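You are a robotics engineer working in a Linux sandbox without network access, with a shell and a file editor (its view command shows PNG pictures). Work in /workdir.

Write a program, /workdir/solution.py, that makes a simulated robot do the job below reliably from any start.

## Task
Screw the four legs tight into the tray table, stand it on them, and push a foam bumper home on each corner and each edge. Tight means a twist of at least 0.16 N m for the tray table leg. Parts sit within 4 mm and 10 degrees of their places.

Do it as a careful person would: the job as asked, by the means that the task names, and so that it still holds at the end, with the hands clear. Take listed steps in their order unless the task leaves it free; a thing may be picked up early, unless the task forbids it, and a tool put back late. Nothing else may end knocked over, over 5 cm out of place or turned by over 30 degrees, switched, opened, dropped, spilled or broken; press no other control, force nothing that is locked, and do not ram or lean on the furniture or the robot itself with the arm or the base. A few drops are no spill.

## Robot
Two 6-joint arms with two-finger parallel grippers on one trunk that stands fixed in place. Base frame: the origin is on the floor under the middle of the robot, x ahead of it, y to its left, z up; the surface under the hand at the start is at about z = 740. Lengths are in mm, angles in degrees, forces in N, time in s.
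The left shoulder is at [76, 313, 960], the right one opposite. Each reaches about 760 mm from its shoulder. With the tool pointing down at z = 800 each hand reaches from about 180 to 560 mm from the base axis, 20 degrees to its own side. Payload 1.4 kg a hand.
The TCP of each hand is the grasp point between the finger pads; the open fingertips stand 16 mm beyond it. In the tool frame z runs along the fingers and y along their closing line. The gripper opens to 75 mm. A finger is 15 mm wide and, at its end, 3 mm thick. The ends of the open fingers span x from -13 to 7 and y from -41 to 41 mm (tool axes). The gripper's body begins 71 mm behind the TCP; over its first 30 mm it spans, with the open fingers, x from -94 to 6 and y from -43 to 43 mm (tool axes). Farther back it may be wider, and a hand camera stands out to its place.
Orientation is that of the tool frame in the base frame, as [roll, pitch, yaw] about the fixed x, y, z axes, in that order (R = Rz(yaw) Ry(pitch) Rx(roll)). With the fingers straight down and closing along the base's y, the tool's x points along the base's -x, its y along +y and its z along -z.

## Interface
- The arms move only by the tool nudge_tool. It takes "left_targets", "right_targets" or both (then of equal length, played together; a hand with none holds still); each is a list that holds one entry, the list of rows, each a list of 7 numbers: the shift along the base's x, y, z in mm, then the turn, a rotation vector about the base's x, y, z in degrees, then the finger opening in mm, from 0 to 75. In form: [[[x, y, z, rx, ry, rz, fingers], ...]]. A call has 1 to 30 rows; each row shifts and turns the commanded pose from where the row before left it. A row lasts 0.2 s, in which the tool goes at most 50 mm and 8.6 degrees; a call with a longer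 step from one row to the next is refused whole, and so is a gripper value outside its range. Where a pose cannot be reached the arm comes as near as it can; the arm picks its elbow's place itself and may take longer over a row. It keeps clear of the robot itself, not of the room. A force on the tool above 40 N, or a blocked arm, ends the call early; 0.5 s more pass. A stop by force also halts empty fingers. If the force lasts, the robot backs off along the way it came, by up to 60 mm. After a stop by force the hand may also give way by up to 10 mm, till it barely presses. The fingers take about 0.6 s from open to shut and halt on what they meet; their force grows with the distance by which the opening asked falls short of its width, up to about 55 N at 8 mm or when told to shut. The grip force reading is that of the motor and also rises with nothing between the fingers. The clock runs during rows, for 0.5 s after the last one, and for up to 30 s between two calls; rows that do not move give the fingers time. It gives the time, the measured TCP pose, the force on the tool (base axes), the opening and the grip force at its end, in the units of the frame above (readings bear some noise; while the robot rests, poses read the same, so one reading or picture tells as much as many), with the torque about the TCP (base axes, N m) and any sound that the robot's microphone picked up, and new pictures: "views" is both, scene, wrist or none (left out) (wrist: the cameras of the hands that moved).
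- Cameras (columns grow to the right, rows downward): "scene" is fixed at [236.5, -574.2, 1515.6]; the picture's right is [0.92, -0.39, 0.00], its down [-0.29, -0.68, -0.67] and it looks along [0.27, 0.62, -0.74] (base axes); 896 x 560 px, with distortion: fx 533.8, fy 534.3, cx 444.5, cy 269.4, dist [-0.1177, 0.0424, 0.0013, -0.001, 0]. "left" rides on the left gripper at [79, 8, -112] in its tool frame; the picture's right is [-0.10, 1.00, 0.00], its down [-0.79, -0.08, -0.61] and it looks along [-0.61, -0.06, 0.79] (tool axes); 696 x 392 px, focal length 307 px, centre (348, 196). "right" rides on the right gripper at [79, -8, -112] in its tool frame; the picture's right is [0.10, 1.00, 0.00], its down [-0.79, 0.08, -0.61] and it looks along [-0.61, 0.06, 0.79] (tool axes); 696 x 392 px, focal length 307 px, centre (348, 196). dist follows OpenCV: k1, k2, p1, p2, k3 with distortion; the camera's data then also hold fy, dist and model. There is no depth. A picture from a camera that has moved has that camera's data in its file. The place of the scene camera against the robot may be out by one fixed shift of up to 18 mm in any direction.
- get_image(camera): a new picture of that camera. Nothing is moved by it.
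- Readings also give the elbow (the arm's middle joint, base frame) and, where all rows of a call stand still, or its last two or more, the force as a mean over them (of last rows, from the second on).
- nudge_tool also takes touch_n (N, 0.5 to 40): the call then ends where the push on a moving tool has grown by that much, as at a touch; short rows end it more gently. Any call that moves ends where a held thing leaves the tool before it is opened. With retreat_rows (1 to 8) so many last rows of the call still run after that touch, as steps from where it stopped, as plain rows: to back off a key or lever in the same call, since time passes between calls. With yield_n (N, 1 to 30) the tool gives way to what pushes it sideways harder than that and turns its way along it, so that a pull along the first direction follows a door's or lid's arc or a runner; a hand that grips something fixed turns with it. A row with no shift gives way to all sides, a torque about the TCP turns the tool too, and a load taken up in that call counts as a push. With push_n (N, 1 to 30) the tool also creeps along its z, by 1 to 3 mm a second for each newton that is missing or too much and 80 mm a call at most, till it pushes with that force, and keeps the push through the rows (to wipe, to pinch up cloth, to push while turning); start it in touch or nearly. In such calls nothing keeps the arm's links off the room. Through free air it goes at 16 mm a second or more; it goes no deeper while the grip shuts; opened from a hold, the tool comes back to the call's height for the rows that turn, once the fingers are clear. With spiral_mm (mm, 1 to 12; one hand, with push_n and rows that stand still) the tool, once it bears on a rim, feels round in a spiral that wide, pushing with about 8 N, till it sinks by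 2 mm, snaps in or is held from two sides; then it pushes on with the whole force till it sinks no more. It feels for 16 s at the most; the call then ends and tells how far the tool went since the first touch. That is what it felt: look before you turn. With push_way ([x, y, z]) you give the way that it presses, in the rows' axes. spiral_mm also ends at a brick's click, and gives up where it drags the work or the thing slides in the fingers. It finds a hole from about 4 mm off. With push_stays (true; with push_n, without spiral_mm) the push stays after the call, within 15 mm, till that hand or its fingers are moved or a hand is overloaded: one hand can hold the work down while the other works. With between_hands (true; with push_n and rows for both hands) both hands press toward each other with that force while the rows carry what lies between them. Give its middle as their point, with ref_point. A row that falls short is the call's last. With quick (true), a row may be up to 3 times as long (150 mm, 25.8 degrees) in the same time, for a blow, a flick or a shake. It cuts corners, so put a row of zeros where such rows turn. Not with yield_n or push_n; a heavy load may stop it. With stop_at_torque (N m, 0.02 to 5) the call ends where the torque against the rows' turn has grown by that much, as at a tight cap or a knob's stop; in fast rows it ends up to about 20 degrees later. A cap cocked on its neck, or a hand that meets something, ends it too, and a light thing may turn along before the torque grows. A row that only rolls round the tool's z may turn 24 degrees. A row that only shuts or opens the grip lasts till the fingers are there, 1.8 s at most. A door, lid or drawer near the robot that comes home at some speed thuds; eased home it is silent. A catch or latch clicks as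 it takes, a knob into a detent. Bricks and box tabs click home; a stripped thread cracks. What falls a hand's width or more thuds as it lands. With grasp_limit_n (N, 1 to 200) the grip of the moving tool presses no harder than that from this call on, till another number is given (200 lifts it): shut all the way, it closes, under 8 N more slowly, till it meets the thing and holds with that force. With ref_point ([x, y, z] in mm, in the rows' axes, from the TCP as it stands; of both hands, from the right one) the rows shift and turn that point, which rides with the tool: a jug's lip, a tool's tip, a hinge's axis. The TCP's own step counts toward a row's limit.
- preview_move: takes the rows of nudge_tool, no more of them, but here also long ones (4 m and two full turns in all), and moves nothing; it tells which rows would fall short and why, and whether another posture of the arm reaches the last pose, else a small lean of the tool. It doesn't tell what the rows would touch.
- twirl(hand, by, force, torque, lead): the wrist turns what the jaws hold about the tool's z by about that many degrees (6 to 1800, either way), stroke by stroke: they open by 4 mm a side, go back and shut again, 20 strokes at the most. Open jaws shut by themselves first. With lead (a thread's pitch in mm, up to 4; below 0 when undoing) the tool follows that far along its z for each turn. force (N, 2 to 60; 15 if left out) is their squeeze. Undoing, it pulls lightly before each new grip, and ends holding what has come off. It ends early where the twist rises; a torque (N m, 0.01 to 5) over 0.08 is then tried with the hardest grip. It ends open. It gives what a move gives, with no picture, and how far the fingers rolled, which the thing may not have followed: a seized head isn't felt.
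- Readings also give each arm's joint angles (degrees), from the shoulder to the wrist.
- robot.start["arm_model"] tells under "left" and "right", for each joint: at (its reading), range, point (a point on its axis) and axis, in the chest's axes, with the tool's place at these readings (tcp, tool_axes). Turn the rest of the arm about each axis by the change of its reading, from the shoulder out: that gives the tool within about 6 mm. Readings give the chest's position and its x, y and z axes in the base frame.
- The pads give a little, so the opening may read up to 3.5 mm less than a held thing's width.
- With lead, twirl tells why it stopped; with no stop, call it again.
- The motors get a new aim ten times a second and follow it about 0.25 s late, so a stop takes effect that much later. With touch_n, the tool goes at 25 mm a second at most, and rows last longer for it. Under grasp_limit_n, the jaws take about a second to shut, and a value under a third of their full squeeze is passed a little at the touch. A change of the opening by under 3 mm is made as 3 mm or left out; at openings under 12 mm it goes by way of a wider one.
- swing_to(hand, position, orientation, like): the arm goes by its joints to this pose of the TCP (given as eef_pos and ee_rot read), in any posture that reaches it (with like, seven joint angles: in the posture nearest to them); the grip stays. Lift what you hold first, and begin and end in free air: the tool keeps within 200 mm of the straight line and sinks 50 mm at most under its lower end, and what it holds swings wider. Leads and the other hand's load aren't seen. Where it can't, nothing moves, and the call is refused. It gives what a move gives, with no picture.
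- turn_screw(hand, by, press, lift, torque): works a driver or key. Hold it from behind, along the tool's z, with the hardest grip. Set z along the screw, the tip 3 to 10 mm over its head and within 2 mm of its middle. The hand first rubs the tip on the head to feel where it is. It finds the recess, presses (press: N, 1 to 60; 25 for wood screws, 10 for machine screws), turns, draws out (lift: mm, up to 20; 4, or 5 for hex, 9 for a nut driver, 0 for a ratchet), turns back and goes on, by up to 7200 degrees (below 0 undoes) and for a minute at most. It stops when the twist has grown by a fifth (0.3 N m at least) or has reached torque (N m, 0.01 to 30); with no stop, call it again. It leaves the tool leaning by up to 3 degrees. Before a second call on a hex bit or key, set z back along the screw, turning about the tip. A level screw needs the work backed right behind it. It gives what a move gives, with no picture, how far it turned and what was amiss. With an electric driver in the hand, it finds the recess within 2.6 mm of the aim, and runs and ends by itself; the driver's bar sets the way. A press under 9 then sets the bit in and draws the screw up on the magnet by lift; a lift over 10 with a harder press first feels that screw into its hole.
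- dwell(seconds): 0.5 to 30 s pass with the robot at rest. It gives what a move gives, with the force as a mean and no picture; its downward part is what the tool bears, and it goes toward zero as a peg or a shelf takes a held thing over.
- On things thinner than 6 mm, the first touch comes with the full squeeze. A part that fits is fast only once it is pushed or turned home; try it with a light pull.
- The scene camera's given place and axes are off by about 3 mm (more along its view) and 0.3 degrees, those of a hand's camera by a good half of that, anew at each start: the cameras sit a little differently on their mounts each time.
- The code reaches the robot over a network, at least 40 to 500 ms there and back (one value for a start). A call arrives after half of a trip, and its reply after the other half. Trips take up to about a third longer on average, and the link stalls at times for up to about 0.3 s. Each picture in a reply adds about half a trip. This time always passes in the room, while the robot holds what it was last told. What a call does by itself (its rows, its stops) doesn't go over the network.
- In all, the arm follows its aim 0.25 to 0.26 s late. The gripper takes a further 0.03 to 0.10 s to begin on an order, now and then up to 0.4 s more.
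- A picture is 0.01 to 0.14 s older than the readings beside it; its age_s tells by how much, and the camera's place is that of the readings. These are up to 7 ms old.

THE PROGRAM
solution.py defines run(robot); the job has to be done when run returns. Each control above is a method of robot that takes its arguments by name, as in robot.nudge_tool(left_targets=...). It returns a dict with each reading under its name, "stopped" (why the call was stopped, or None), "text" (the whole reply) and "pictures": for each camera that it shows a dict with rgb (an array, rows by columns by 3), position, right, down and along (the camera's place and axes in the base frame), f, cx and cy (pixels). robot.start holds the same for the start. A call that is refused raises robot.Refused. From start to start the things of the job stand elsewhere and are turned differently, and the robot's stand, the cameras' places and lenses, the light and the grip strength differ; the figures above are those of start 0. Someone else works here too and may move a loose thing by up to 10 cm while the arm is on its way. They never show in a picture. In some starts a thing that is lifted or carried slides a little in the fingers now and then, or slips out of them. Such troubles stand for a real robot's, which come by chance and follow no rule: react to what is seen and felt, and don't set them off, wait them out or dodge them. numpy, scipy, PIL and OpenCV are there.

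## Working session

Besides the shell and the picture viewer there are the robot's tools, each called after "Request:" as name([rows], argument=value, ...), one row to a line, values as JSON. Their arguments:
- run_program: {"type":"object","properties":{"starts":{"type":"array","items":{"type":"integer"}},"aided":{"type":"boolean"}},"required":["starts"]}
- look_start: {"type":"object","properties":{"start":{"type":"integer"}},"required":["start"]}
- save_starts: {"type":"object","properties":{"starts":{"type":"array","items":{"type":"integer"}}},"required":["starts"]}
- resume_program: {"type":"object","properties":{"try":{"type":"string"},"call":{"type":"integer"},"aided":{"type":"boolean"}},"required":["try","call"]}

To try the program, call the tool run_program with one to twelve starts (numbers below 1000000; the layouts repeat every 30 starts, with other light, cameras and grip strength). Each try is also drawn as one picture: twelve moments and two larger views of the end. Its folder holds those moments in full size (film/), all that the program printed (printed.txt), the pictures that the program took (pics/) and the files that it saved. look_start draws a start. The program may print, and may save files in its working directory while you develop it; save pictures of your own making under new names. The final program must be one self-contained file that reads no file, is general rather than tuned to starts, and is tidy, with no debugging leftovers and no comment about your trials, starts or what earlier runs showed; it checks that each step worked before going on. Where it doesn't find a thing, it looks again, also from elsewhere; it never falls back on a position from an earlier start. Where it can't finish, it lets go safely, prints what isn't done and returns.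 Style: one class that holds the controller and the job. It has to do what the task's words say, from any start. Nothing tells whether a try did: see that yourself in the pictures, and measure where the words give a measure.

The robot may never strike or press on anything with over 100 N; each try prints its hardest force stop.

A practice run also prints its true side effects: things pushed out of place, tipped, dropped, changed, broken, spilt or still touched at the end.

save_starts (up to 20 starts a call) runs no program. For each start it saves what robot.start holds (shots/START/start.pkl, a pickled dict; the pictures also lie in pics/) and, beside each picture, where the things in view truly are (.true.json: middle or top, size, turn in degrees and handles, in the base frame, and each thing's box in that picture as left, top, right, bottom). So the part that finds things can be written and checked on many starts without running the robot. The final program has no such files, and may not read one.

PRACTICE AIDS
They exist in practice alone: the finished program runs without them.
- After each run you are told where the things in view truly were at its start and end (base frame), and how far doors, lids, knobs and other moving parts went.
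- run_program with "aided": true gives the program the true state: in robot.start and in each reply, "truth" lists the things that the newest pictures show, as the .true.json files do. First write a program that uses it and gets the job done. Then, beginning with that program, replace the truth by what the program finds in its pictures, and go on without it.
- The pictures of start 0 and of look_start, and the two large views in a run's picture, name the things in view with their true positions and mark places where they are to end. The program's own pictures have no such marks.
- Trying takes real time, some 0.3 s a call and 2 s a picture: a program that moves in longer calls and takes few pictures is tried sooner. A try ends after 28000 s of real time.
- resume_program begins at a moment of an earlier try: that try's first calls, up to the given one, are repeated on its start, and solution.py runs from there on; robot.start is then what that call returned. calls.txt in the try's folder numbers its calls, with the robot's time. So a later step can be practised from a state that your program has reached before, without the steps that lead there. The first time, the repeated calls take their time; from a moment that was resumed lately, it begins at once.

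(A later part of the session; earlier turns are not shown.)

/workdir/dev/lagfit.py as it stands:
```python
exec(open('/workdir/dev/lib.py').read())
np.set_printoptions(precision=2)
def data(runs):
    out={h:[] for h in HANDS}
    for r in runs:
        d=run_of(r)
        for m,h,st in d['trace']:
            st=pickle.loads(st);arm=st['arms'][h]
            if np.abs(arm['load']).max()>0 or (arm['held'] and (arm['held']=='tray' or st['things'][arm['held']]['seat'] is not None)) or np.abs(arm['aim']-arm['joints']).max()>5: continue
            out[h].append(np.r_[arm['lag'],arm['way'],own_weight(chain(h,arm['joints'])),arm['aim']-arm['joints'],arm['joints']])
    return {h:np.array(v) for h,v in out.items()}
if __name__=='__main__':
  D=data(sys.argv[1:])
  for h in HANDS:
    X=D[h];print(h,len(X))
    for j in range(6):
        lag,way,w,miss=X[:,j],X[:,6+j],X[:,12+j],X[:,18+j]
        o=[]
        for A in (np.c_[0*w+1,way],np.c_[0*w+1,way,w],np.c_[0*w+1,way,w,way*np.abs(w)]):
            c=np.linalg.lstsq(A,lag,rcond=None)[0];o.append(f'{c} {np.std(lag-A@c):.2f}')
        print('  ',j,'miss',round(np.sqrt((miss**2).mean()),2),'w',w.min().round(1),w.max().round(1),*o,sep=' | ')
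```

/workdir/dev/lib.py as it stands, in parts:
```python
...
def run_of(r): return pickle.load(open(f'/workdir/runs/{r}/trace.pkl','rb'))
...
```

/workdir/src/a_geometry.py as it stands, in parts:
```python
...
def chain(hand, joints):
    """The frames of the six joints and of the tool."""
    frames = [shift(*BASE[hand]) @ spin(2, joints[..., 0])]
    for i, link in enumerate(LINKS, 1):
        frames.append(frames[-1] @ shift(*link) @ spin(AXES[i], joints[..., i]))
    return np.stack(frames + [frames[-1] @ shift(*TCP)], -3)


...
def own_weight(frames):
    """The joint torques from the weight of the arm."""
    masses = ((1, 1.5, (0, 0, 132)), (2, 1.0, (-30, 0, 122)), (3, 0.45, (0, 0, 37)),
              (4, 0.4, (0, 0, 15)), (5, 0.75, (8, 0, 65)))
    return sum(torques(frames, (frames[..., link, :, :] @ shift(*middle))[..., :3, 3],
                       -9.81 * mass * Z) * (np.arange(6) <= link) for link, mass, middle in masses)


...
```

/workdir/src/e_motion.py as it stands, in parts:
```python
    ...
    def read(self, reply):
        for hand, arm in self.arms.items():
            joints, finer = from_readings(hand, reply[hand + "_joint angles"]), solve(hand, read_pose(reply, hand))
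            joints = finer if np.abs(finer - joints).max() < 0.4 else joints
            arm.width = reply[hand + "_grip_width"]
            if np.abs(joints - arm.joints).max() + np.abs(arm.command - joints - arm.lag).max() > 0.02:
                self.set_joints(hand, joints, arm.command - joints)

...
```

```bash
cd /workdir; python3 - <<'E'
import sys;sys.argv=['x']
exec(open('/workdir/dev/lagfit.py').read().split("if __name__")[0])
np.set_printoptions(precision=1)
for r in ('010','015','016','017','019','025','032','035'):
    try: d=run_of(r+'_start22')
    except Exception as e: continue
    for m,h,st in d['trace']:
        st=pickle.loads(st);arm=st['arms'][h]
        if h=='left': print(r,m,arm['held'],'lag',arm['lag'][:5],'way',arm['way'][:5].astype(int),'w',own_weight(chain(h,arm['joints']))[1:4],'miss',(arm['aim']-arm['joints'])[:5],'bias',arm['bias'][:4],np.abs(arm['load']).max().round())
E
```

```text
010 14 None lag [-0.4  1.1  0.8 -0.3 -0. ] way [-1  1  1 -1  1] w [10.1  5.4  0.4] miss [ 0.1 -0.1  0.2 -0.2 -1.1] bias [-0.   0.   0.   0.1] 0.0
010 16 None lag [ 0.1  1.2  0.3 -0.3  0.4] way [-1  1  1 -1  1] w [10.   5.2  0.1] miss [ 0.5  0.1 -0.4 -0.   0. ] bias [ 0.2  0.1 -0.2  0.1] 0.0
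010 22 leg 4 lag [ 0.1 -2.  -0.8  0.7 -0.6] way [-1 -1 -1  1 -1] w [10.2  5.2  0.1] miss [-0.  -0.9 -0.1  0.5  0.1] bias [ 0.4 -0.5 -0.1 -0.1] 0.0
010 24 leg 4 lag [-0.3 -1.6  0.5 -0.3  0.6] way [-1 -1  1 -1  1] w [7.  5.  0.1] miss [-0.5  0.1 -0.2  0.4  0.1] bias [ 0.1 -0.4 -0.1  0.1] 0.0
010 26 leg 4 lag [-0.5  0.8  0.7 -0.4  0.4] way [-1  1  1 -1  1] w [7.1 5.  0.1] miss [-0.2 -0.1  0.1  0.1 -0.1] bias [-0.  -0.4 -0.1  0.2] 0.0
010 32 leg 4 lag [ 0.3  1.1  1.2 -0.9 -0.8] way [ 1  1  1 -1 -1] w [7.1 5.  0.1] miss [ 0.1  0.4  0.6 -0.5 -0.1] bias [-0.1 -0.3  0.  -0.1] 0.0
010 34 leg 4 lag [ 0.4  2.   2.3 -2.5 -1. ] way [ 1  1  1 -1 -1] w [7.1 4.9 0.1] miss [ 0.1  0.9  1.2 -1.6 -0.2] bias [-0.   0.1  0.5 -0.5] 0.0
010 36 leg 4 lag [ 0.5  3.4  3.3 -4.  -1.1] way [ 1  1  1 -1 -1] w [7.1 4.9 0.1] miss [ 0.1  1.7  1.6 -2.5 -0.2] bias [ 0.   0.6  0.9 -1. ] 0.0
015 14 None lag [ 0.   1.3  0.5 -0.4  0.3] way [-1  1  1 -1  1] w [10.   5.3  0.1] miss [ 0.6  0.2 -0.  -0.3 -0.7] bias [ 0.2  0.2 -0.2  0.1] 0.0
015 19 leg 4 lag [-0.4  0.9  0.4 -0.6  0.2] way [-1  1  1 -1  1] w [9.8 5.2 0.1] miss [-0.4 -0.3 -0.1 -0.1 -0.1] bias [-0.  -0.4 -0.1 -0. ] 0.0
015 27 leg 4 lag [-0.4 -2.2 -0.7  0.5 -0.3] way [-1 -1 -1  1 -1] w [9.9 5.2 0.1] miss [-0.1 -0.8  0.3 -0.1  0.5] bias [-0.1 -0.3 -0.2 -0.1] 0.0
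015 35 leg 4 lag [-0.4 -2.3 -0.5  0.3 -0.3] way [-1 -1 -1  1 -1] w [9.8 5.2 0.1] miss [-0.  -0.4 -0.   0.   0.1] bias [-0.1 -0.4  0.1 -0.3] 0.0
015 43 leg 4 lag [-0.4 -2.1 -0.8  0.5 -0.2] way [-1 -1 -1  1 -1] w [9.8 5.2 0.1] miss [ 0.   0.  -0.2  0.1  0.2] bias [-0.2 -0.3  0.1 -0.3] 0.0
015 54 leg 4 lag [ 0.  -1.7  0.7 -0.9  0.4] way [-1 -1  1 -1  1] w [8.8 5.1 0.2] miss [ 0.4  0.2 -0.  -0.1 -0.3] bias [ 0.1 -0.1  0.  -0.2] 0.0
015 96 None lag [ 0.2  1.2  0.5 -0.4 -0.6] way [-1  1  1 -1 -1] w [12.5  5.2  0. ] miss [ 0.1  0.  -0.3  0.5  0. ] bias [ 0.4 -0.3 -0.   0. ] 0.0
015 98 None lag [-0.5  0.9  0.4  0.3 -1.1] way [-1  1 -1  1 -1] w [13.   4.8 -0.3] miss [-0.7 -0.2  1.  -0.3 -0.5] bias [-0.  -0.4  0.4 -0.1] 0.0
015 104 leg 3 lag [-0.3  1.   0.6 -1.8 -0.4] way [-1  1  1 -1 -1] w [7.9 4.8 1.4] miss [-0.1  0.4 -0.6 -1.2  0.5] bias [ 0.4 -0.5  0.3 -0.3] 0.0
016 14 None lag [ 0.2  1.3  0.2 -0.2  0.5] way [-1  1  1 -1  1] w [10.   5.2  0.1] miss [ 0.7  0.2 -0.4 -0.1 -0.5] bias [ 0.3  0.1 -0.3  0.1] 0.0
016 19 leg 4 lag [-0.2  1.1  0.6 -0.6 -0.2] way [-1  1  1 -1 -1] w [9.6 5.3 0.1] miss [-0.3 -0.2  0.6 -0.4  0.6] bias [ 0.  -0.2 -0.2  0.1] 0.0
016 48 None lag [-0.1  1.1 -0.9 -0.2  0.7] way [-1  1  1 -1  1] w [12.6  5.1 -0. ] miss [ 0.1 -0.1 -1.4  0.2  0.1] bias [ 0.1 -0.3 -0.6  0.1] 0.0
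016 50 None lag [-0.2  1.6 -0.6  0.2 -0.8] way [-1  1 -1  1 -1] w [12.9  4.8 -0.3] miss [-0.1  0.5  0.4 -0.4 -0.5] bias [ 0.1  0.  -0.4 -0.1] 0.0
016 55 leg 3 lag [-0.1  1.8  0.  -2.1 -0.5] way [-1  1  1 -1 -1] w [9.1 5.  1.4] miss [ 0.   0.3  0.3 -2.   0.3] bias [ 0.2  0.1 -0.4 -0.3] 0.0
016 90 None lag [-0.5  1.9  0.2 -0.3 -1.1] way [-1  1  1 -1 -1] w [8.1 5.  0.4] miss [-0.4 -0.1 -0.   0.7 -0.6] bias [ 0.   0.2 -0.3 -0. ] 0.0
016 92 None lag [ 0.2 -0.3  0.4 -1.3  0.2] way [ 1 -1  1 -1  1] w [5.  4.5 1. ] miss [-0.2  1.1  0.2 -0.8 -0.3] bias [-0.1  0.7 -0.2 -0.5] 0.0
016 94 None lag [-0.2  1.9 -1.1 -1.8  0.2] way [-1  1 -1 -1  1] w [6.1 4.2 0.9] miss [ 0.3 -0.2 -0.4 -0.7 -0.1] bias [ 0.1  0.6 -0.3 -0.9] 0.0
016 101 leg 1 lag [ 0.5 -1.7  0.3 -0.9 -1.8] way [ 1 -1  1 -1 -1] w [12.   4.7 -0.2] miss [ 0.6 -0.8 -0.   0.7 -1.1] bias [-0.1  0.1 -0.5 -0.7] 0.0
016 139 None lag [-0.4  1.6 -1.  -0.8  0.7] way [-1  1 -1 -1  1] w [10.4  5.2  0.4] miss [ 0.1 -0.5  0.2  0.5  0.4] bias [ 0.1  0.1 -0.4 -0.6] 0.0
017 141 None lag [-0.3 -1.2  0.4 -0.1  0.7] way [-1 -1  1  1  1] w [9.6 4.9 0.2] miss [0.1 0.4 0.1 0.2 0.1] bias [ 0.2  0.3 -0.3 -0.5] 0.0
017 143 None lag [ 0.3  1.9 -1.5  0.6 -0.8] way [ 1  1 -1  1 -1] w [11.   5.   0.2] miss [-0.5  0.1 -0.4  0.8  0. ] bias [-0.1  0.3 -0.6 -0.1] 0.0
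017 148 leg 2 lag [-0.5  1.4  0.1 -0.4 -0.6] way [-1  1  1 -1 -1] w [9.8 4.5 0.2] miss [ 0.1 -0.4 -0.2  0.4  0. ] bias [-0.1 -0.2 -0.5 -0. ] 0.0
017 152 None lag [ 0.4 -0.7  0.7 -1.7  0.5] way [ 1 -1  1 -1  1] w [6.3 5.  0.8] miss [-0.1  1.   0.3 -0.7 -0.3] bias [ 0.1  0.6 -0.1 -0.8] 0.0
017 154 None lag [-0.4  1.8 -1.2  0.2 -0.6] way [-1  1 -1  1 -1] w [9.8 3.8 0. ] miss [-0.2 -0.5 -0.2  0.1 -0.1] bias [-0.   0.3 -0.2 -0.8] 0.0
017 161 leg 2 lag [ 0.1  1.6  0.1 -1.9 -0. ] way [-1  1  1 -1 -1] w [6.3 4.4 1.3] miss [ 0.4 -0.4 -0.1 -0.9 -0. ] bias [ 0.4  0.1 -0.5 -0.9] 0.0
017 166 None lag [-0.1 -1.7  0.6 -1.  -0.6] way [-1 -1  1 -1 -1] w [11.   5.3  0.1] miss [-0.2 -0.2  0.4  0.8 -0.5] bias [ 0.3  0.2 -0.3 -0.5] 0.0
017 171 leg 2 lag [ 0.4 -0.7  0.2 -0.8  0.6] way [ 1 -1  1 -1  1] w [5.8 5.1 0.2] miss [ 0.1  1.   0.2 -0.2  0.1] bias [ 0.1  0.6 -0.3 -0.3] 0.0
017 183 leg 2 lag [ 0.3 -0.4 -1.8  0.4  0.6] way [ 1 -1 -1  1  1] w [5.8 5.  0.1] miss [-0.   0.6 -1.   0.2  0. ] bias [ 0.1  0.9 -0.8 -0.2] 0.0
019 213 None lag [ 0.1  2.8 -2.3  0.7  0.4] way [-1  1  1 -1  1] w [11.5  5.  -0.2] miss [ 0.3  0.4 -2.3  1.5 -0.2] bias [ 0.3  1.2 -1.2  0.3] 0.0
019 222 leg 4 lag [-0.7 -1.5 -1.6 -7.7 -1.8] way [-1 -1  1 -1 -1] w [4.5 6.2 1.2] miss [-0.7  0.2  1.   1.1  1.3] bias [ 0.2  0.7 -1.6  0.7] 9.0
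019 226 leg 4 lag [ 0.1  0.8  0.4  2.1 -0.7] way [-1 -1  1  1 -1] w [3.7 6.  1. ] miss [ 0.   0.8  1.1 -2.7 -1.6] bias [ 0.2  0.7 -1.6  0.7] 4.0
019 228 leg 4 lag [ 0.  -0.4  0.1  0.4 -0.4] way [-1 -1  1  1 -1] w [3.2 5.8 0.9] miss [-0.1 -0.2  1.1 -1.9 -0.3] bias [ 0.2  0.7 -1.6  0.7] 1.0
019 230 leg 4 lag [ 0.1 -0.6 -0.1 -0.1 -0.3] way [-1 -1  1  1 -1] w [3.  5.7 0.8] miss [-0.1 -0.3  1.  -1.2  0.5] bias [ 0.2  0.7 -1.6  0.7] 0.0
032 251 None lag [-0.9  0.2  0.3 -1.3  0.1] way [-1 -1  1 -1  1] w [2.4 6.  0.8] miss [-0.9  0.8  1.6 -1.7 -0.2] bias [-0.2  1.1 -1.2  0.3] 0.0
032 253 None lag [-0.1  1.8 -0.6 -0.2 -0.4] way [ 1  1  1 -1 -1] w [5.7 3.8 0. ] miss [-0.4 -0.4  0.   0.   0.3] bias [-0.4  0.9 -1.1  0.2] 0.0
032 263 corner bumper 1 lag [ 0.7  2.1 -0.6 -0.3 -1. ] way [ 1  1  1 -1 -1] w [ 8.7  4.9 -0.2] miss [ 0.   0.1 -0.   0.   0.1] bias [ 0.2  1.  -1.3  0.2] 0.0
032 269 corner bumper 1 lag [-0.2 -0.7 -2.1  0.9  0.2] way [-1 -1 -1  1  1] w [ 8.6  4.9 -0.2] miss [-0.2  0.1 -0.2  0.1 -0.1] bias [ 0.3  0.6 -1.5  0.4] 0.0
032 271 corner bumper 1 lag [ 0.1  1.6 -0.5 -0.4 -0. ] way [-1  1  1 -1  1] w [ 7.1  4.6 -0.3] miss [ 0.2 -0.4  0.3 -0.2 -0.3] bias [ 0.4  0.4 -1.3  0.2] 0.0
032 275 corner bumper 1 lag [ 0.1  1.5 -0.5 -0.4 -0. ] way [-1  1  1 -1  1] w [ 7.1  4.6 -0.3] miss [ 0.3 -0.4  0.2 -0.2 -0.3] bias [ 0.4  0.4 -1.3  0.2] 0.0
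035 249 None lag [-0.7  1.6  0.  -1.   0.3] way [-1  1  1 -1  1] w [5.4 4.5 0.1] miss [-0.7 -0.4  1.3 -1.4 -0. ] bias [-0.1  0.5 -1.2  0.3] 0.0
035 259 corner bumper 1 lag [-0.4 -0.2 -2.3  0.6 -0.8] way [-1 -1  1 -1 -1] w [11.3  5.4  0.2] miss [ 0.4  0.1 -2.2  1.6 -0.1] bias [-0.2  0.7 -1.3  0.1] 0.0
035 261 corner bumper 1 lag [-1.2  1.3 -0.7  4.8  5.6] way [ 1 -1  1 -1  1] w [10.8  5.5  0.4] miss [-0.   0.6 -0.8  2.   1.6] bias [-0.2  0.7 -1.3  0.1] 4.0
035 264 corner bumper 1 lag [-0.5  3.1 -3.7  1.9 -0.8] way [-1  1 -1  1 -1] w [11.2  5.5  0.3] miss [-0.1  1.4 -2.   1.5 -0.1] bias [-0.3  1.1 -1.7  0.5] 0.0
035 266 corner bumper 1 lag [-1.2  1.3 -0.3  4.2  5.2] way [ 1 -1  1 -1  1] w [10.7  5.5  0.4] miss [-0.   0.3 -0.3  1.2  1.3] bias [-0.3  1.1 -1.7  0.5] 4.0
```

```bash
cd /workdir; ls; ls runs | tail -8; wc -l src/*.py dev/*.py
```

```text
build.py
dev
k0.py
maps.py
pics
runs
shots
solution.py
src
start0
summ.py
028_start22
029_start22
030_start22
031_start22
032_start22
033_start22
034_start22
035_start22
   364 src/a_geometry.py
   244 src/b_pictures.py
   116 src/c_clearance.py
   395 src/d_estimate.py
   338 src/e_motion.py
   181 src/f_handling.py
   255 src/g_legs.py
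   161 src/h_turn.py
   196 src/i_bumpers.py
    19 dev/bk.py
    20 dev/bl.py
    14 dev/c0.py
    16 dev/c1.py
    14 dev/f0.py
    38 dev/f1.py
    48 dev/f2.py
    42 dev/f3.py
    15 dev/f4.py
    10 dev/g0.py
    33 dev/g1.py
     6 dev/guard.py
   109 dev/harness.py
    10 dev/inh.py
    14 dev/jl.py
    15 dev/k1.py
    22 dev/kp.py
    21 dev/lagfit.py
    58 dev/lib.py
    53 dev/m_b1.py
    16 dev/m_b2.py
    17 dev/m_b3.py
     5 dev/m_b4.py
     9 dev/m_dbg.py
     6 dev/m_legs.py
    28 dev/m_p1.py
    17 dev/m_p2.py
    19 dev/m_p3.py
    16 dev/m_p4.py
    20 dev/m_p5.py
     3 dev/m_survey.py
     5 dev/m_t1.py
     6 dev/m_t2.py
    16 dev/m_x.py
    31 dev/mock.py
    11 dev/mont.py
    12 dev/ov.py
    32 dev/p1.py
    34 dev/p2.py
    83 dev/plib.py
    10 dev/res.py
    20 dev/res2.py
     3 dev/s1.py
     7 dev/s2.py
    10 dev/s3.py
    17 dev/s4.py
     6 dev/s5.py
     8 dev/s6.py
    44 dev/sim.py
     2 dev/simx.py
    45 dev/t1.py
    33 dev/t2.py
    11 dev/t3.py
    28 dev/t4.py
    19 dev/t5.py
    23 dev/t6.py
    22 dev/t7.py
   150 dev/v0.py
     9 dev/v1.py
    11 dev/x.py
  3691 total
```

```bash
cd /workdir; cat src/a_geometry.py src/c_clearance.py
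```

```text
"""Assembles a tray table: four legs, a turn onto its feet, eight foam bumpers.

Lengths are in mm, angles in degrees, forces in N.  Poses are 4 x 4 matrices, and most helpers
take whole stacks of them.  One Kalman filter holds the errors of both arms and the poses of all
things; the hand cameras feed it with the outlines that they see.
"""
from types import SimpleNamespace

import cv2
import numpy as np
from scipy import ndimage
from scipy.spatial import ConvexHull
from scipy.spatial.transform import Rotation

RAD = np.pi / 180
X, Y, Z = np.eye(3)

# ---------------------------------------------------------------------------------------- poses


def shift(x, y, z):
    offset = np.stack(np.broadcast_arrays(x, y, z), -1)
    pose = np.tile(np.eye(4), offset.shape[:-1] + (1, 1))
    pose[..., :3, 3] = offset
    return pose


def spin(axis, angle):
    """A turn about the x (0), y (1) or z (2) axis."""
    angle = np.asarray(angle, float) * RAD
    pose = np.tile(np.eye(4), angle.shape + (1, 1))
    i, j = (axis + 1) % 3, (axis + 2) % 3
    pose[..., i, i] = pose[..., j, j] = np.cos(angle)
    pose[..., j, i] = np.sin(angle)
    pose[..., i, j] = -np.sin(angle)
    return pose


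def motion(twist):
    """The pose for a shift and a rotation vector."""
    pose = shift(*twist[:3])
    pose[:3, :3] = Rotation.from_rotvec(twist[3:], degrees=True).as_matrix()
    return pose


def difference(target, pose):
    """The shift and the rotation vector, in base axes, that take pose to target."""
    turn = target[..., :3, :3] @ np.swapaxes(pose[..., :3, :3], -1, -2)
    return np.concatenate([target[..., :3, 3] - pose[..., :3, 3],
                           Rotation.from_matrix(turn).as_rotvec(degrees=True)], -1)


def moved(pose, twist):
    """The pose shifted and turned about its own origin, in base axes."""
    return shift(*pose[:3, 3]) @ motion(np.asarray(twist, float)) @ shift(*-pose[:3, 3]) @ pose


def inverse(pose):
    return np.linalg.inv(pose)


def carry(pose, points):
    return points @ np.swapaxes(pose[..., :3, :3], -1, -2) + pose[..., None, :3, 3]


def adjoint(pose):
    """Takes a twist in the pose's frame to the frame that the pose is given in."""
    matrix = np.kron(np.eye(2), pose[:3, :3])
    matrix[:3, 3:] = np.cross(pose[:3, 3], pose[:3, :3].T).T * RAD
    return matrix


def length(vectors):
    return np.linalg.norm(vectors, axis=-1)


def unit(vectors):
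    return vectors / np.maximum(length(vectors), 1e-9)[..., None]


def heading(vector):
    return np.arctan2(vector[..., 1], vector[..., 0]) / RAD


def wrapped(angle, period=360):
    return (angle + period / 2) % period - period / 2


def aligning(vector, target):
    """The smallest rotation vector that takes one direction to another."""
    axis = np.cross(vector, target)
    return unit(axis) * np.arctan2(length(axis), vector @ target) / RAD


def grid(*values):
    """All combinations of the given values, as one flat array for each."""
    return [axis.ravel().astype(float) for axis in np.meshgrid(*values, indexing="ij")]


# ----------------------------------------------------------------------------------------- arms

HANDS = ("left", "right")
OTHER = {"left": "right", "right": "left"}
SIDE = {"left": 1.0, "right": -1.0}
BASE = {hand: np.array([60.0, 300 * SIDE[hand], 960.0]) for hand in HANDS}
LINKS = ((20, 0, 0), (0, 0, 264), (-60, 0, 245), (0, 0, 74), (0, 0, 0))
AXES = (2, 1, 1, 1, 0, 2)
TCP = (44, 0, 166.3)
LOWEST = np.array([-146, -86, 16, -87.5, -84, -117.0])
HIGHEST = np.array([146, 116, 173, 87.5, 84, 117.0])
STIFFNESS = np.array([80, 80, 80, 9.5, 9.5, 9.5]) * RAD
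FRICTION = np.array([0.4, 1.1, 0.9, 0.7, 0.7, 0.7])
LEAD_ROWS = np.array([0, 0, 0, 1.0, 1.0, 1.0])
FLEX = 0.06

# An arm's errors: joint zeros, sag under weight, backlash, slow drift, its base, its camera.
ZERO, SAG, PLAY, DRIFT, FOOT, MOUNT = (slice(6 * i, 6 * i + 6) for i in range(6))
ERROR_MEAN = np.array([[0, 0, 0, 0, 0, 0], [0, 0.04, -0.05, 0.7, 0.9, 0],
                       [-0.15, -0.08, 0, -0.08, -0.1, -0.29], [0, 0, 0, 0, 0, 0],
                       [0, 0, 0, 0, -0.8, -0.2], [0, 0, 0, 0, 0, 0]]).ravel()
ERROR_SPREAD = np.array([[0.7, 1.2, 1.5, 3.5, 2.8, 2.8], [0.01, 0.08, 0.08, 0.5, 0.5, 0.3],
                         [0.1, 0.1, 0.1, 0.1, 0.1, 0.15], [0.05, 0.06, 0.06, 0.13, 0.13, 0.18],
                         [14, 10, 6, 1, 1, 1], [1.2, 1.2, 1.2, 0.2, 0.2, 0.2]]).ravel()


def chain(hand, joints):
    """The frames of the six joints and of the tool."""
    frames = [shift(*BASE[hand]) @ spin(2, joints[..., 0])]
    for i, link in enumerate(LINKS, 1):
        frames.append(frames[-1] @ shift(*link) @ spin(AXES[i], joints[..., i]))
    return np.stack(frames + [frames[-1] @ shift(*TCP)], -3)


def tool(hand, joints):
    return chain(hand, joints)[..., 6, :, :]


def solve(hand, pose):
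    """The joint angles for a tool pose; a pose that is too far gets a straight elbow."""
    x, y, z = np.moveaxis((pose @ inverse(shift(*TCP)))[..., :3, 3] - BASE[hand], -1, 0)
    swivel = np.arctan2(y, x) / RAD
    local = spin(2, -swivel) @ pose
    pitch = (np.arctan2(local[..., 0, 2], local[..., 2, 2]) / RAD + 60) % 360 - 60
    side = np.arcsin(np.clip(-local[..., 1, 2], -1, 1)) / RAD
    roll = np.arctan2(local[..., 1, 0], local[..., 1, 1]) / RAD
    out, up = np.hypot(x, y) - 20 - 74 * np.sin(pitch * RAD), z - 74 * np.cos(pitch * RAD)
    fore = np.hypot(60, 245)
    bend = np.arccos(np.clip((out ** 2 + up ** 2 - 264 ** 2 - fore ** 2) / (528 * fore), -1, 1))
    shoulder = (np.arctan2(out, up) - np.arctan2(fore * np.sin(bend), 264 + fore * np.cos(bend)))
    shoulder, elbow = shoulder / RAD, (bend + np.arctan2(60, 245)) / RAD
    return np.stack([swivel, shoulder, elbow, pitch - shoulder - elbow, side, roll], -1)


def slack(joints):
    """How far the nearest joint is from its limit."""
    return np.minimum(joints - LOWEST, HIGHEST - joints).min(-1)


def joint_axes(frames):
    return np.stack([frames[..., i, :3, axis] for i, axis in enumerate(AXES)], -2)


def torques(frames, point, force):
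    """The joint torques, in N m, of a force that acts at a point."""
    lever = np.asarray(point)[..., None, :] - frames[..., :6, :3, 3]
    moment = np.cross(lever, np.asarray(force, float)[..., None, :])
    return (joint_axes(frames) * moment).sum(-1) / 1000


def own_weight(frames):
    """The joint torques from the weight of the arm."""
    masses = ((1, 1.5, (0, 0, 132)), (2, 1.0, (-30, 0, 122)), (3, 0.45, (0, 0, 37)),
              (4, 0.4, (0, 0, 15)), (5, 0.75, (8, 0, 65)))
    return sum(torques(frames, (frames[..., link, :, :] @ shift(*middle))[..., :3, 3],
                       -9.81 * mass * Z) * (np.arange(6) <= link) for link, mass, middle in masses)


def from_readings(hand, angles):
    sign = -SIDE[hand]
    return np.array([sign * angles[0], angles[1], angles[3], angles[4],
                     sign * (angles[5] - 90), sign * angles[6]], float)


def read_pose(reply, hand):
    pose = shift(*reply[hand + "_eef_pos"])
    pose[:3, :3] = Rotation.from_euler("xyz", reply[hand + "_ee_rot"], degrees=True).as_matrix()
    return pose


def to_readings(hand, joints):
    sign = -SIDE[hand]
    return [float(angle) for angle in (sign * joints[0], joints[1], 0, joints[2], joints[3],
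                                       sign * joints[4] + 90, sign * joints[5])]


def pointing_down(yaw, lean=0.0, side=0.0):
    """Fingers down with the camera behind them as seen along yaw, leaned by two angles."""
    return spin(2, yaw) @ spin(1, 180 - np.asarray(lean, float)) @ spin(0, side)


# --------------------------------------------------------------------------------------- things

DESK, BOARD_TOP = 740.0, 746.0
PLAIN, BLUE, FOAM, WOOD, LEG_WOOD, DARK, HIDDEN = range(7)
EDGE_BIAS = np.array([0, 1.0, 0.3, -0.15, 0.2, 0.2, 0])
BOARD_HALF, TRAY_HALF = np.array([175.0, 420.0]), np.array([165.0, 115.0, 6.0])
STUDS = np.array([[117, 67, 7.0], [-117, 67, 7], [-117, -67, 7], [117, -67, 7]])
LEG_RADIUS, FOOT_RADIUS, LEG_HALF, STUD_LENGTH, PLATE_RADIUS = 16.0, 14.0, 65.0, 15.0, 20.7
FOAM_BACK, FOAM_LIP, FOAM_WIDTH, FOAM_HALF, FOAM_OPENING = 11.0, 19.0, 30.0, 16.0, 46.0
LEG_OPENING, GRASP_OPENING, TOP_GRIP, TRAY_FRICTION, THREAD = 54.0, 45.0, 25.0, 3.5, 4 * 360
TABLE_WEIGHT, TABLE_CENTRE, ON_EDGE, PIVOT_FRICTION = 8.0, np.array([[0, 0, 23.0]]), 104.5, 160.0
TABLE_HEIGHT = BOARD_TOP + 137.3
TABLE_SECTION = np.array([[0, side * y, z] for side in (-1, 1) for y, z in ((115, -6), (115, 6), (81, 137.0))])


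def block(xs, ys, zs):
    return np.stack(grid(xs, ys, zs), -1)


def drum(radii, zs, middle=(0, 0)):
    angles = np.arange(32) * np.pi / 16
    (angle, z), radius = grid(angles, zs), grid(angles, radii)[1]
    return np.stack([middle[0] + radius * np.cos(angle), middle[1] + radius * np.sin(angle), z], -1)


def convex(corners, colour):
    """A convex piece: its planes, and points on its edges with the normals on both sides."""
    hull = ConvexHull(corners)
    samples = []
    for face, neighbours in enumerate(hull.neighbors):
        for k, other in enumerate(neighbours):
            normals = hull.equations[[face, other], :3]
            if other > face and normals[0] @ normals[1] < 0.9999:
                a, b = corners[np.delete(hull.simplices[face], k)]
                count = max(1, round(length(b - a) / 4))
                samples += [[a + (b - a) * (i + 0.5) / count, (b - a) / count, *normals,
                             unit(normals.sum(0))] for i in range(count)]
    middle = corners.mean(0)
    return SimpleNamespace(planes=np.unique(hull.equations.round(4), axis=0), colour=colour,
                           samples=np.array(samples), middle=middle,
                           radius=length(corners - middle).max())


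def plate_rim(centre):
    """The circle where the tray's wood ends at a stud's plate."""
    angle = np.arange(32) * np.pi / 16
    radial = np.stack([np.cos(angle), np.sin(angle), 0 * angle], -1)
    samples = np.stack([centre - Z / 2 + PLATE_RADIUS * radial, np.cross(Z, radial) * 4,
                        0 * radial + Z, 0 * radial, -radial], 1)
    return SimpleNamespace(planes=None, colour=WOOD, samples=samples)


def foam_pieces(end, is_corner=False):
    """Two lips and a back along x; the slot's floor lies at y = 0 and it opens to +y."""
    def line(y, z):
        if not is_corner:
            return [(-end, y, z), (end, y, z)]
        if y >= 0:
            return [(y, y, z), (end, y, z)]
        return [(y * np.sin(a), y * np.cos(a), z) for a in (0, np.pi / 8, np.pi / 4)] + [(end, y, z)]

    cos, sin = np.cos(np.linspace(0, np.pi / 2, 5)), np.sin(np.linspace(0, np.pi / 2, 5))
    lip = np.concatenate([np.c_[10 - FOAM_BACK - 10 * cos, FOAM_HALF - 10 + 10 * sin],
                          np.c_[FOAM_LIP - 4 + 4 * cos, FOAM_HALF - 4 + 4 * sin],
                          np.c_[FOAM_LIP - 4 + 4 * cos, 10 - 4 * sin]])
    back = np.stack(grid((-FOAM_BACK, 0), (-7, 7)), -1)
    return [np.concatenate([line(y, z) for y, z in profile]) for profile in (lip, lip * [1, -1], back)]


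def rolling(table, angles):
    """The poses of the table as it rolls over its long edges and feet, without sliding."""
    poses = [table]
    for turned in table @ spin(0, angles):
        points = carry(turned, TABLE_SECTION)
        lowest = np.argmin(points[:, 2])
        offset = carry(poses[-1], TABLE_SECTION)[lowest] - points[lowest]
        poses.append(shift(*offset[:2], BOARD_TOP - points[lowest, 2]) @ turned)
    return np.array(poses[1:])


def solid(xs, ys, zs, is_round=False, frame=np.eye(4)):
    """A box or an upright drum that the arms keep clear of."""
    spans = np.array([xs, ys, zs], float)
    return SimpleNamespace(frame=frame @ shift(*spans.mean(1)), half=np.ptp(spans, axis=1) / 2,
                           is_round=is_round)


def shape(pieces, solids, rests, spacing=10):
    """A kind of thing.  Rests are the ways it can lie on a level at z = 0."""
    seen = [piece for piece in pieces if piece.colour != PLAIN]
    samples = np.concatenate([piece.samples for piece in seen])
    colours = np.concatenate([[piece.colour] * len(piece.samples) for piece in seen])
    inside = samples[:, 0] - samples[:, 4] * spacing / 4
    if spacing > 30:
        inside[::2] = 0.7 * inside[::2] + 0.3 * inside.mean(0)
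    chosen, distance = [], length(inside)
    for _ in range(56):
        chosen.append(np.argmax(distance))
        distance = np.minimum(distance, length(inside - inside[chosen[-1]]))
    spheres = []
    for part in solids:
        radius = max(part.half.min(), 12 if part.half.max() > 12 else 0)
        centres = block(*(np.linspace(-1, 1, int(np.ceil(span / radius * 1.6)) + 1) * span
                          for span in np.maximum(part.half - radius - 2, 0)))
        spheres.append(np.c_[carry(part.frame, centres), np.full(len(centres), radius + 2)])
    return SimpleNamespace(pieces=pieces, samples=samples, colours=colours, solids=solids,
                           probes=inside[chosen], probe_colours=colours[chosen], rests=rests,
                           spheres=np.concatenate(spheres or [np.zeros((0, 4))]), spacing=spacing)


def make_shapes():
    across, tall, wide = (-FOAM_BACK, FOAM_LIP), (-FOAM_HALF, FOAM_HALF), (-LEG_RADIUS, LEG_RADIUS)
    flat, on_back = shift(0, 0, FOAM_HALF), shift(0, 0, FOAM_BACK) @ spin(0, 90)
    shapes = {}
    for kind, half in (("long bumper", 113), ("short bumper", 63)):
        shapes[kind] = shape([convex(piece, FOAM) for piece in foam_pieces(half)],
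                             [solid((-half, half), across, tall)],
                             [flat, on_back, shift(0, 0, FOAM_LIP) @ spin(0, -90)])
    arm = foam_pieces(49, True)
    shapes["corner bumper"] = shape(
        [convex(piece, FOAM) for piece in arm + [piece[:, [1, 0, 2]] for piece in arm]],
        [solid((-FOAM_BACK, 49), across, tall), solid(across, (-FOAM_BACK, 49), tall)],
        [flat, on_back, shift(0, 0, 47) @ spin(0, -90) @ spin(2, 45)], spacing=8)
    shapes["leg"] = shape(
        [convex(drum((LEG_RADIUS, FOOT_RADIUS), (-LEG_HALF, 53)), LEG_WOOD),
         convex(drum((FOOT_RADIUS + 0.2, FOOT_RADIUS, FOOT_RADIUS - 1.2), (53, 63.8, LEG_HALF)), DARK)],
        [solid(wide, wide, (-LEG_HALF, LEG_HALF), True)],
        [shift(0, 0, 14) @ spin(0, 90), shift(0, 0, 30) @ spin(0, 70), shift(0, 0, 30) @ spin(0, 110),
         shift(0, 0, LEG_HALF), shift(0, 0, LEG_HALF) @ spin(0, 180)])
    slab = np.concatenate([block((-165, 165), (-115, 115), (-4, 4)),
                           block((-163.2, 163.2), (-113.2, 113.2), (-6, 6))])
    shapes["tray"] = shape(
        [convex(slab, WOOD)] + [convex(drum([PLATE_RADIUS] * 2, (6, 7), stud), PLAIN) for stud in STUDS]
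        + [plate_rim(stud) for stud in STUDS],
        [solid((-165, 165), (-115, 115), (-6, 6))]
        + [solid((x - 4, x + 4), (y - 4, y + 4), (z, z + STUD_LENGTH), True) for x, y, z in STUDS],
        [shift(0, 0, 6)], spacing=22)
    shapes["board"] = shape([convex(block((-175, 175), (-420, 420), (-6, 0)), BLUE)], [],
                            [np.eye(4)], spacing=40)
    sheet = shift(-96, 0, DESK - BOARD_TOP) @ spin(1, 26.8)
    drawings = ([(193, 193), (155, 224), (76, 193), (113, 163)], [(47, 90), (16, 108), (-46, 84), (-22, 63)],
                [(-85, 100), (-185, 100), (-185, 32), (-85, 32)])
    shapes["leaflet"] = shape(
        [convex(carry(sheet, block((0.5, 1), (-210, 210), (0, 297))), PLAIN)]
        + [convex(carry(sheet, np.array([(x, y, z) for x in (0, 0.3) for y, z in drawing])), WOOD)
           for drawing in drawings],
        [solid((-2, 70), (-211, 211), (-40, 298), frame=sheet)], [np.eye(4)], spacing=25)
    return shapes


SHAPES = make_shapes()
PARTS = (["tray"] + [f"{kind} {i + 1}" for kind, count in
                     (("long bumper", 2), ("short bumper", 2), ("corner bumper", 4), ("leg", 4))
                     for i in range(count)])
EDGES, CORNERS, LEGS = PARTS[1:5], PARTS[5:9], PARTS[9:]
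BUMPERS = CORNERS + EDGES


# The places of the bumpers in the tray's frame, the way each goes on, and the half turn that leaves it the same.
SEATS = {kind: spin(0, 180) @ shift(*np.transpose(spots), 0) @ spin(2, turns) for kind, spots, turns in (
    ("corner bumper", [(-165, -115), (165, -115), (165, 115), (-165, 115)], [0, 90, 180, 270]),
    ("long bumper", [(0, -115), (0, 115)], [0, 180]), ("short bumper", [(165, 0), (-165, 0)], [90, 270]))}
INWARD = {"corner bumper": unit(X + Y), "long bumper": Y, "short bumper": Y}
FLIPPED = {kind: motion(np.r_[0, 0, 0, 180 * way]) for kind, way in INWARD.items()}
# ------------------------------------------------------------------------------------ clearance

# Spheres as (x, z, radius) in a finger's plane, and as (x, y, z, radius) in the frames of the links.
FINGER_SPHERES = np.array([
    [-2, 14, 1.6], [6, 14, 1.6], [-8, 5, 2], [6, 5, 2], [-13, -3, 2.3], [5.5, -3, 2.3],
    [-19, -12, 2.8], [-7, -12, 2.8], [5, -12, 2.8], [-29, -28, 6], [-13, -28, 6], [2, -28, 6],
    [-42, -50, 11], [-22, -50, 11], [-3, -50, 11], [-64, -64, 11], [-84, -68, 11]])
BODY_SPHERES = np.array([[x, y, -86, 17] for x in (-79, -44, -9) for y in (-28, 0, 28)]
                        + [[-44, 0, -122, 34], [15, 0, -125, 16], [48, 0, -125, 16], [88, 0, -125, 30]])
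LINK_SPHERES = {1: np.array([[0, 0, z, 48] for z in (135, 200, 264)]),
                2: np.array([[-60, 0, z, 40] for z in (20, 75, 130, 185, 240)]),
                3: np.array([[0, 0, 37, 38], [-35, 0, 70, 34], [0, 0, 74, 38]])}


def hand_spheres(opening):
    """The spheres, as rows of place and radius, that cover a hand; the fingers' come first."""
    x, z, radius = FINGER_SPHERES.T
    return np.concatenate([np.c_[x, side * (opening / 2 + radius), z, radius] for side in (-1, 1)]
                          + [BODY_SPHERES])


def arm_spheres(frames, opening):
    groups = {6: hand_spheres(opening), **LINK_SPHERES}
    return np.concatenate([placed_spheres(frames[..., link, :, :], spheres)
                           for link, spheres in groups.items()], -2)


def placed_spheres(pose, spheres):
    centres = carry(pose, spheres[..., :3])
    return np.concatenate([centres, np.broadcast_to(spheres[..., 3:], centres.shape[:-1] + (1,))], -1)


ROBOT_SOLIDS = [solid((-100, 174), (-440, 440), (780, 860))] + [
    solid((10, 110), (y - 50, y + 50), (860, 985), True) for y in (-300, 300)]


def gap_to(part, pose, spheres):
    """The distance of each sphere from a solid of a thing that has this pose."""
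    local = np.abs(carry(inverse(pose @ part.frame), spheres[..., :3]))
    excess = local - part.half
    if part.is_round:
        excess = np.stack([length(local[..., :2]) - part.half[0], excess[..., 2]], -1)
    return length(np.maximum(excess, 0)) + np.minimum(excess.max(-1), 0) - spheres[..., 3]


def between(first, second):
    """The least distance between two sets of spheres."""
    offsets = first[..., :, None, :] - second[..., None, :, :] * [1, 1, 1, -1]
    return (length(offsets[..., :3]) - offsets[..., 3]).min((-1, -2))


def subdivided(path, step):
    """A path of joint angles with no joint moving by more than step from point to point."""
    counts = np.ceil(np.abs(np.diff(path, axis=0)).max(1) / step + 1e-6).astype(int)
    return np.concatenate([path[:1]] + [np.linspace(a, b, count + 1)[1:]
                                        for a, b, count in zip(path, path[1:], counts)])


def straight(start, end, count):
    """Poses on the straight way from start, which is left out, to end."""
    twist = difference(end, start)
    return np.array([moved(start, twist * (i + 1) / count) for i in range(count)])


def tip_height(poses):
    """The height at which the fingertips end."""
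    tips = placed_spheres(poses, hand_spheres(FOAM_WIDTH)[:4])
    return (tips[..., 2] - tips[..., 3]).min(-1)


def bumper_grasps(kind):
    """Grasps across an upright bumper whose fingertips will stay above the table top, and their costs."""
    spots = {"corner bumper": [36], "long bumper": (-40, -20, 0, 20, 40), "short bumper": (-15, 0, 15)}[kind]
    along, lean, roll = grid(spots, np.arange(-60, 61, 7.5), (0, 180))
    grasps = pointing_down(0, lean) @ spin(2, roll)
    grasps = shift(along - 12 * grasps[:, 0, 2], 4, TRAY_HALF[2] + 1.5 - tip_height(grasps)) @ grasps
    spheres = placed_spheres(grasps, hand_spheres(38))
    keep = np.min([gap_to(part, np.eye(4), spheres) for part in SHAPES[kind].solids], (0, 2)) > 0
    if kind != "corner bumper":
        return grasps[keep], ((lean / 50) ** 2 + (along / 35) ** 2)[keep]
    mirrored = np.eye(4)[[1, 0, 2, 3]] @ grasps[keep] @ np.diag([1, -1, 1, 1])
    return np.concatenate([grasps[keep], mirrored]), np.tile((lean[keep] / 50) ** 2, 2)


def entry_way(kind, grasp):
    """The poses and forces, in the frame of its place, that bring a bumper's slot onto the table's rim.

    Tilted, it slides down the rim till its upper lip lands on the top.  A corner bumper then slides
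    along to the other rim; an edge bumper has first felt for a corner bumper with its leading end.
    """
    if kind == "corner bumper":
        steps = [(-55, 55, 45, 0, 0, 0, 0, 0), (-25, 29, 4, 8, 0, 0, 0, 0), (-25, 18, 4, 8, 0, 0, 2, 0),
                 (-25, 17, -1, 8, 0, 0, 2, -4), (-25, 16, 0, 2, 0, 0, 3, -3), (-15, 15, 0, 0, 0, 3, 3, -3)]
    else:
        yaw = 8 / SHAPES[kind].solids[0].half[0] / RAD
        steps = [(0, 70, 45, 0, 0, 0, 0, 0), (-3.5, 36, 4, 8, 0, 0, 0, 0), (-3.5, 27, 4, 8, yaw, 0, 0.5, 0),
                 (2, 27, 4, 8, yaw, 2.5, 0.5, 0), (1, 18, 4, 8, 0, 1, 2.5, 0), (0, 17, -1, 8, 0, 0, 2.5, -4),
                 (0, 15, 0, 0, 0, 0, 3, -3)]
    along, out, up, tilt, yaw, *forces = np.transpose(steps)
    lip = shift(0, FOAM_LIP, TRAY_HALF[2])
    poses = shift(along, -out, up) @ lip @ spin(2, yaw) @ spin(0, -tilt) @ inverse(lip)
    if abs(grasp[0, 1]) > 0.7:
        swap = np.eye(4)[[1, 0, 2, 3]]
        return swap @ poses @ swap, np.transpose(forces)[:, [1, 0, 2]]
    return poses, np.transpose(forces)


BUMPER_GRASPS = {kind: bumper_grasps(kind) for kind in SEATS}
PUSHES, STEADYING, HOLD_DOWN, COUNTER = (19.0, 23.0, 27.0), 15.0, 26.0, 0.5
WITHDRAWING = shift(0, 0, np.array([0, -45]))
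MIRROR = {"left": np.ones(6), "right": np.array([-1, 1, 1, 1, -1, -1.0])}
PARKED = np.array([35, -15, 100, 80, 0, 0.0])
SURVEY = np.array([[-30, 0, 90, 80, 0, 0], [-25, 27, 62, 80, -40, 100], [30, 15, 90, 80, 20, 60],
                   [15, 15, 90, 80, 40, -60], [-15, 30, 75, 80, -40, -100.0]])
```

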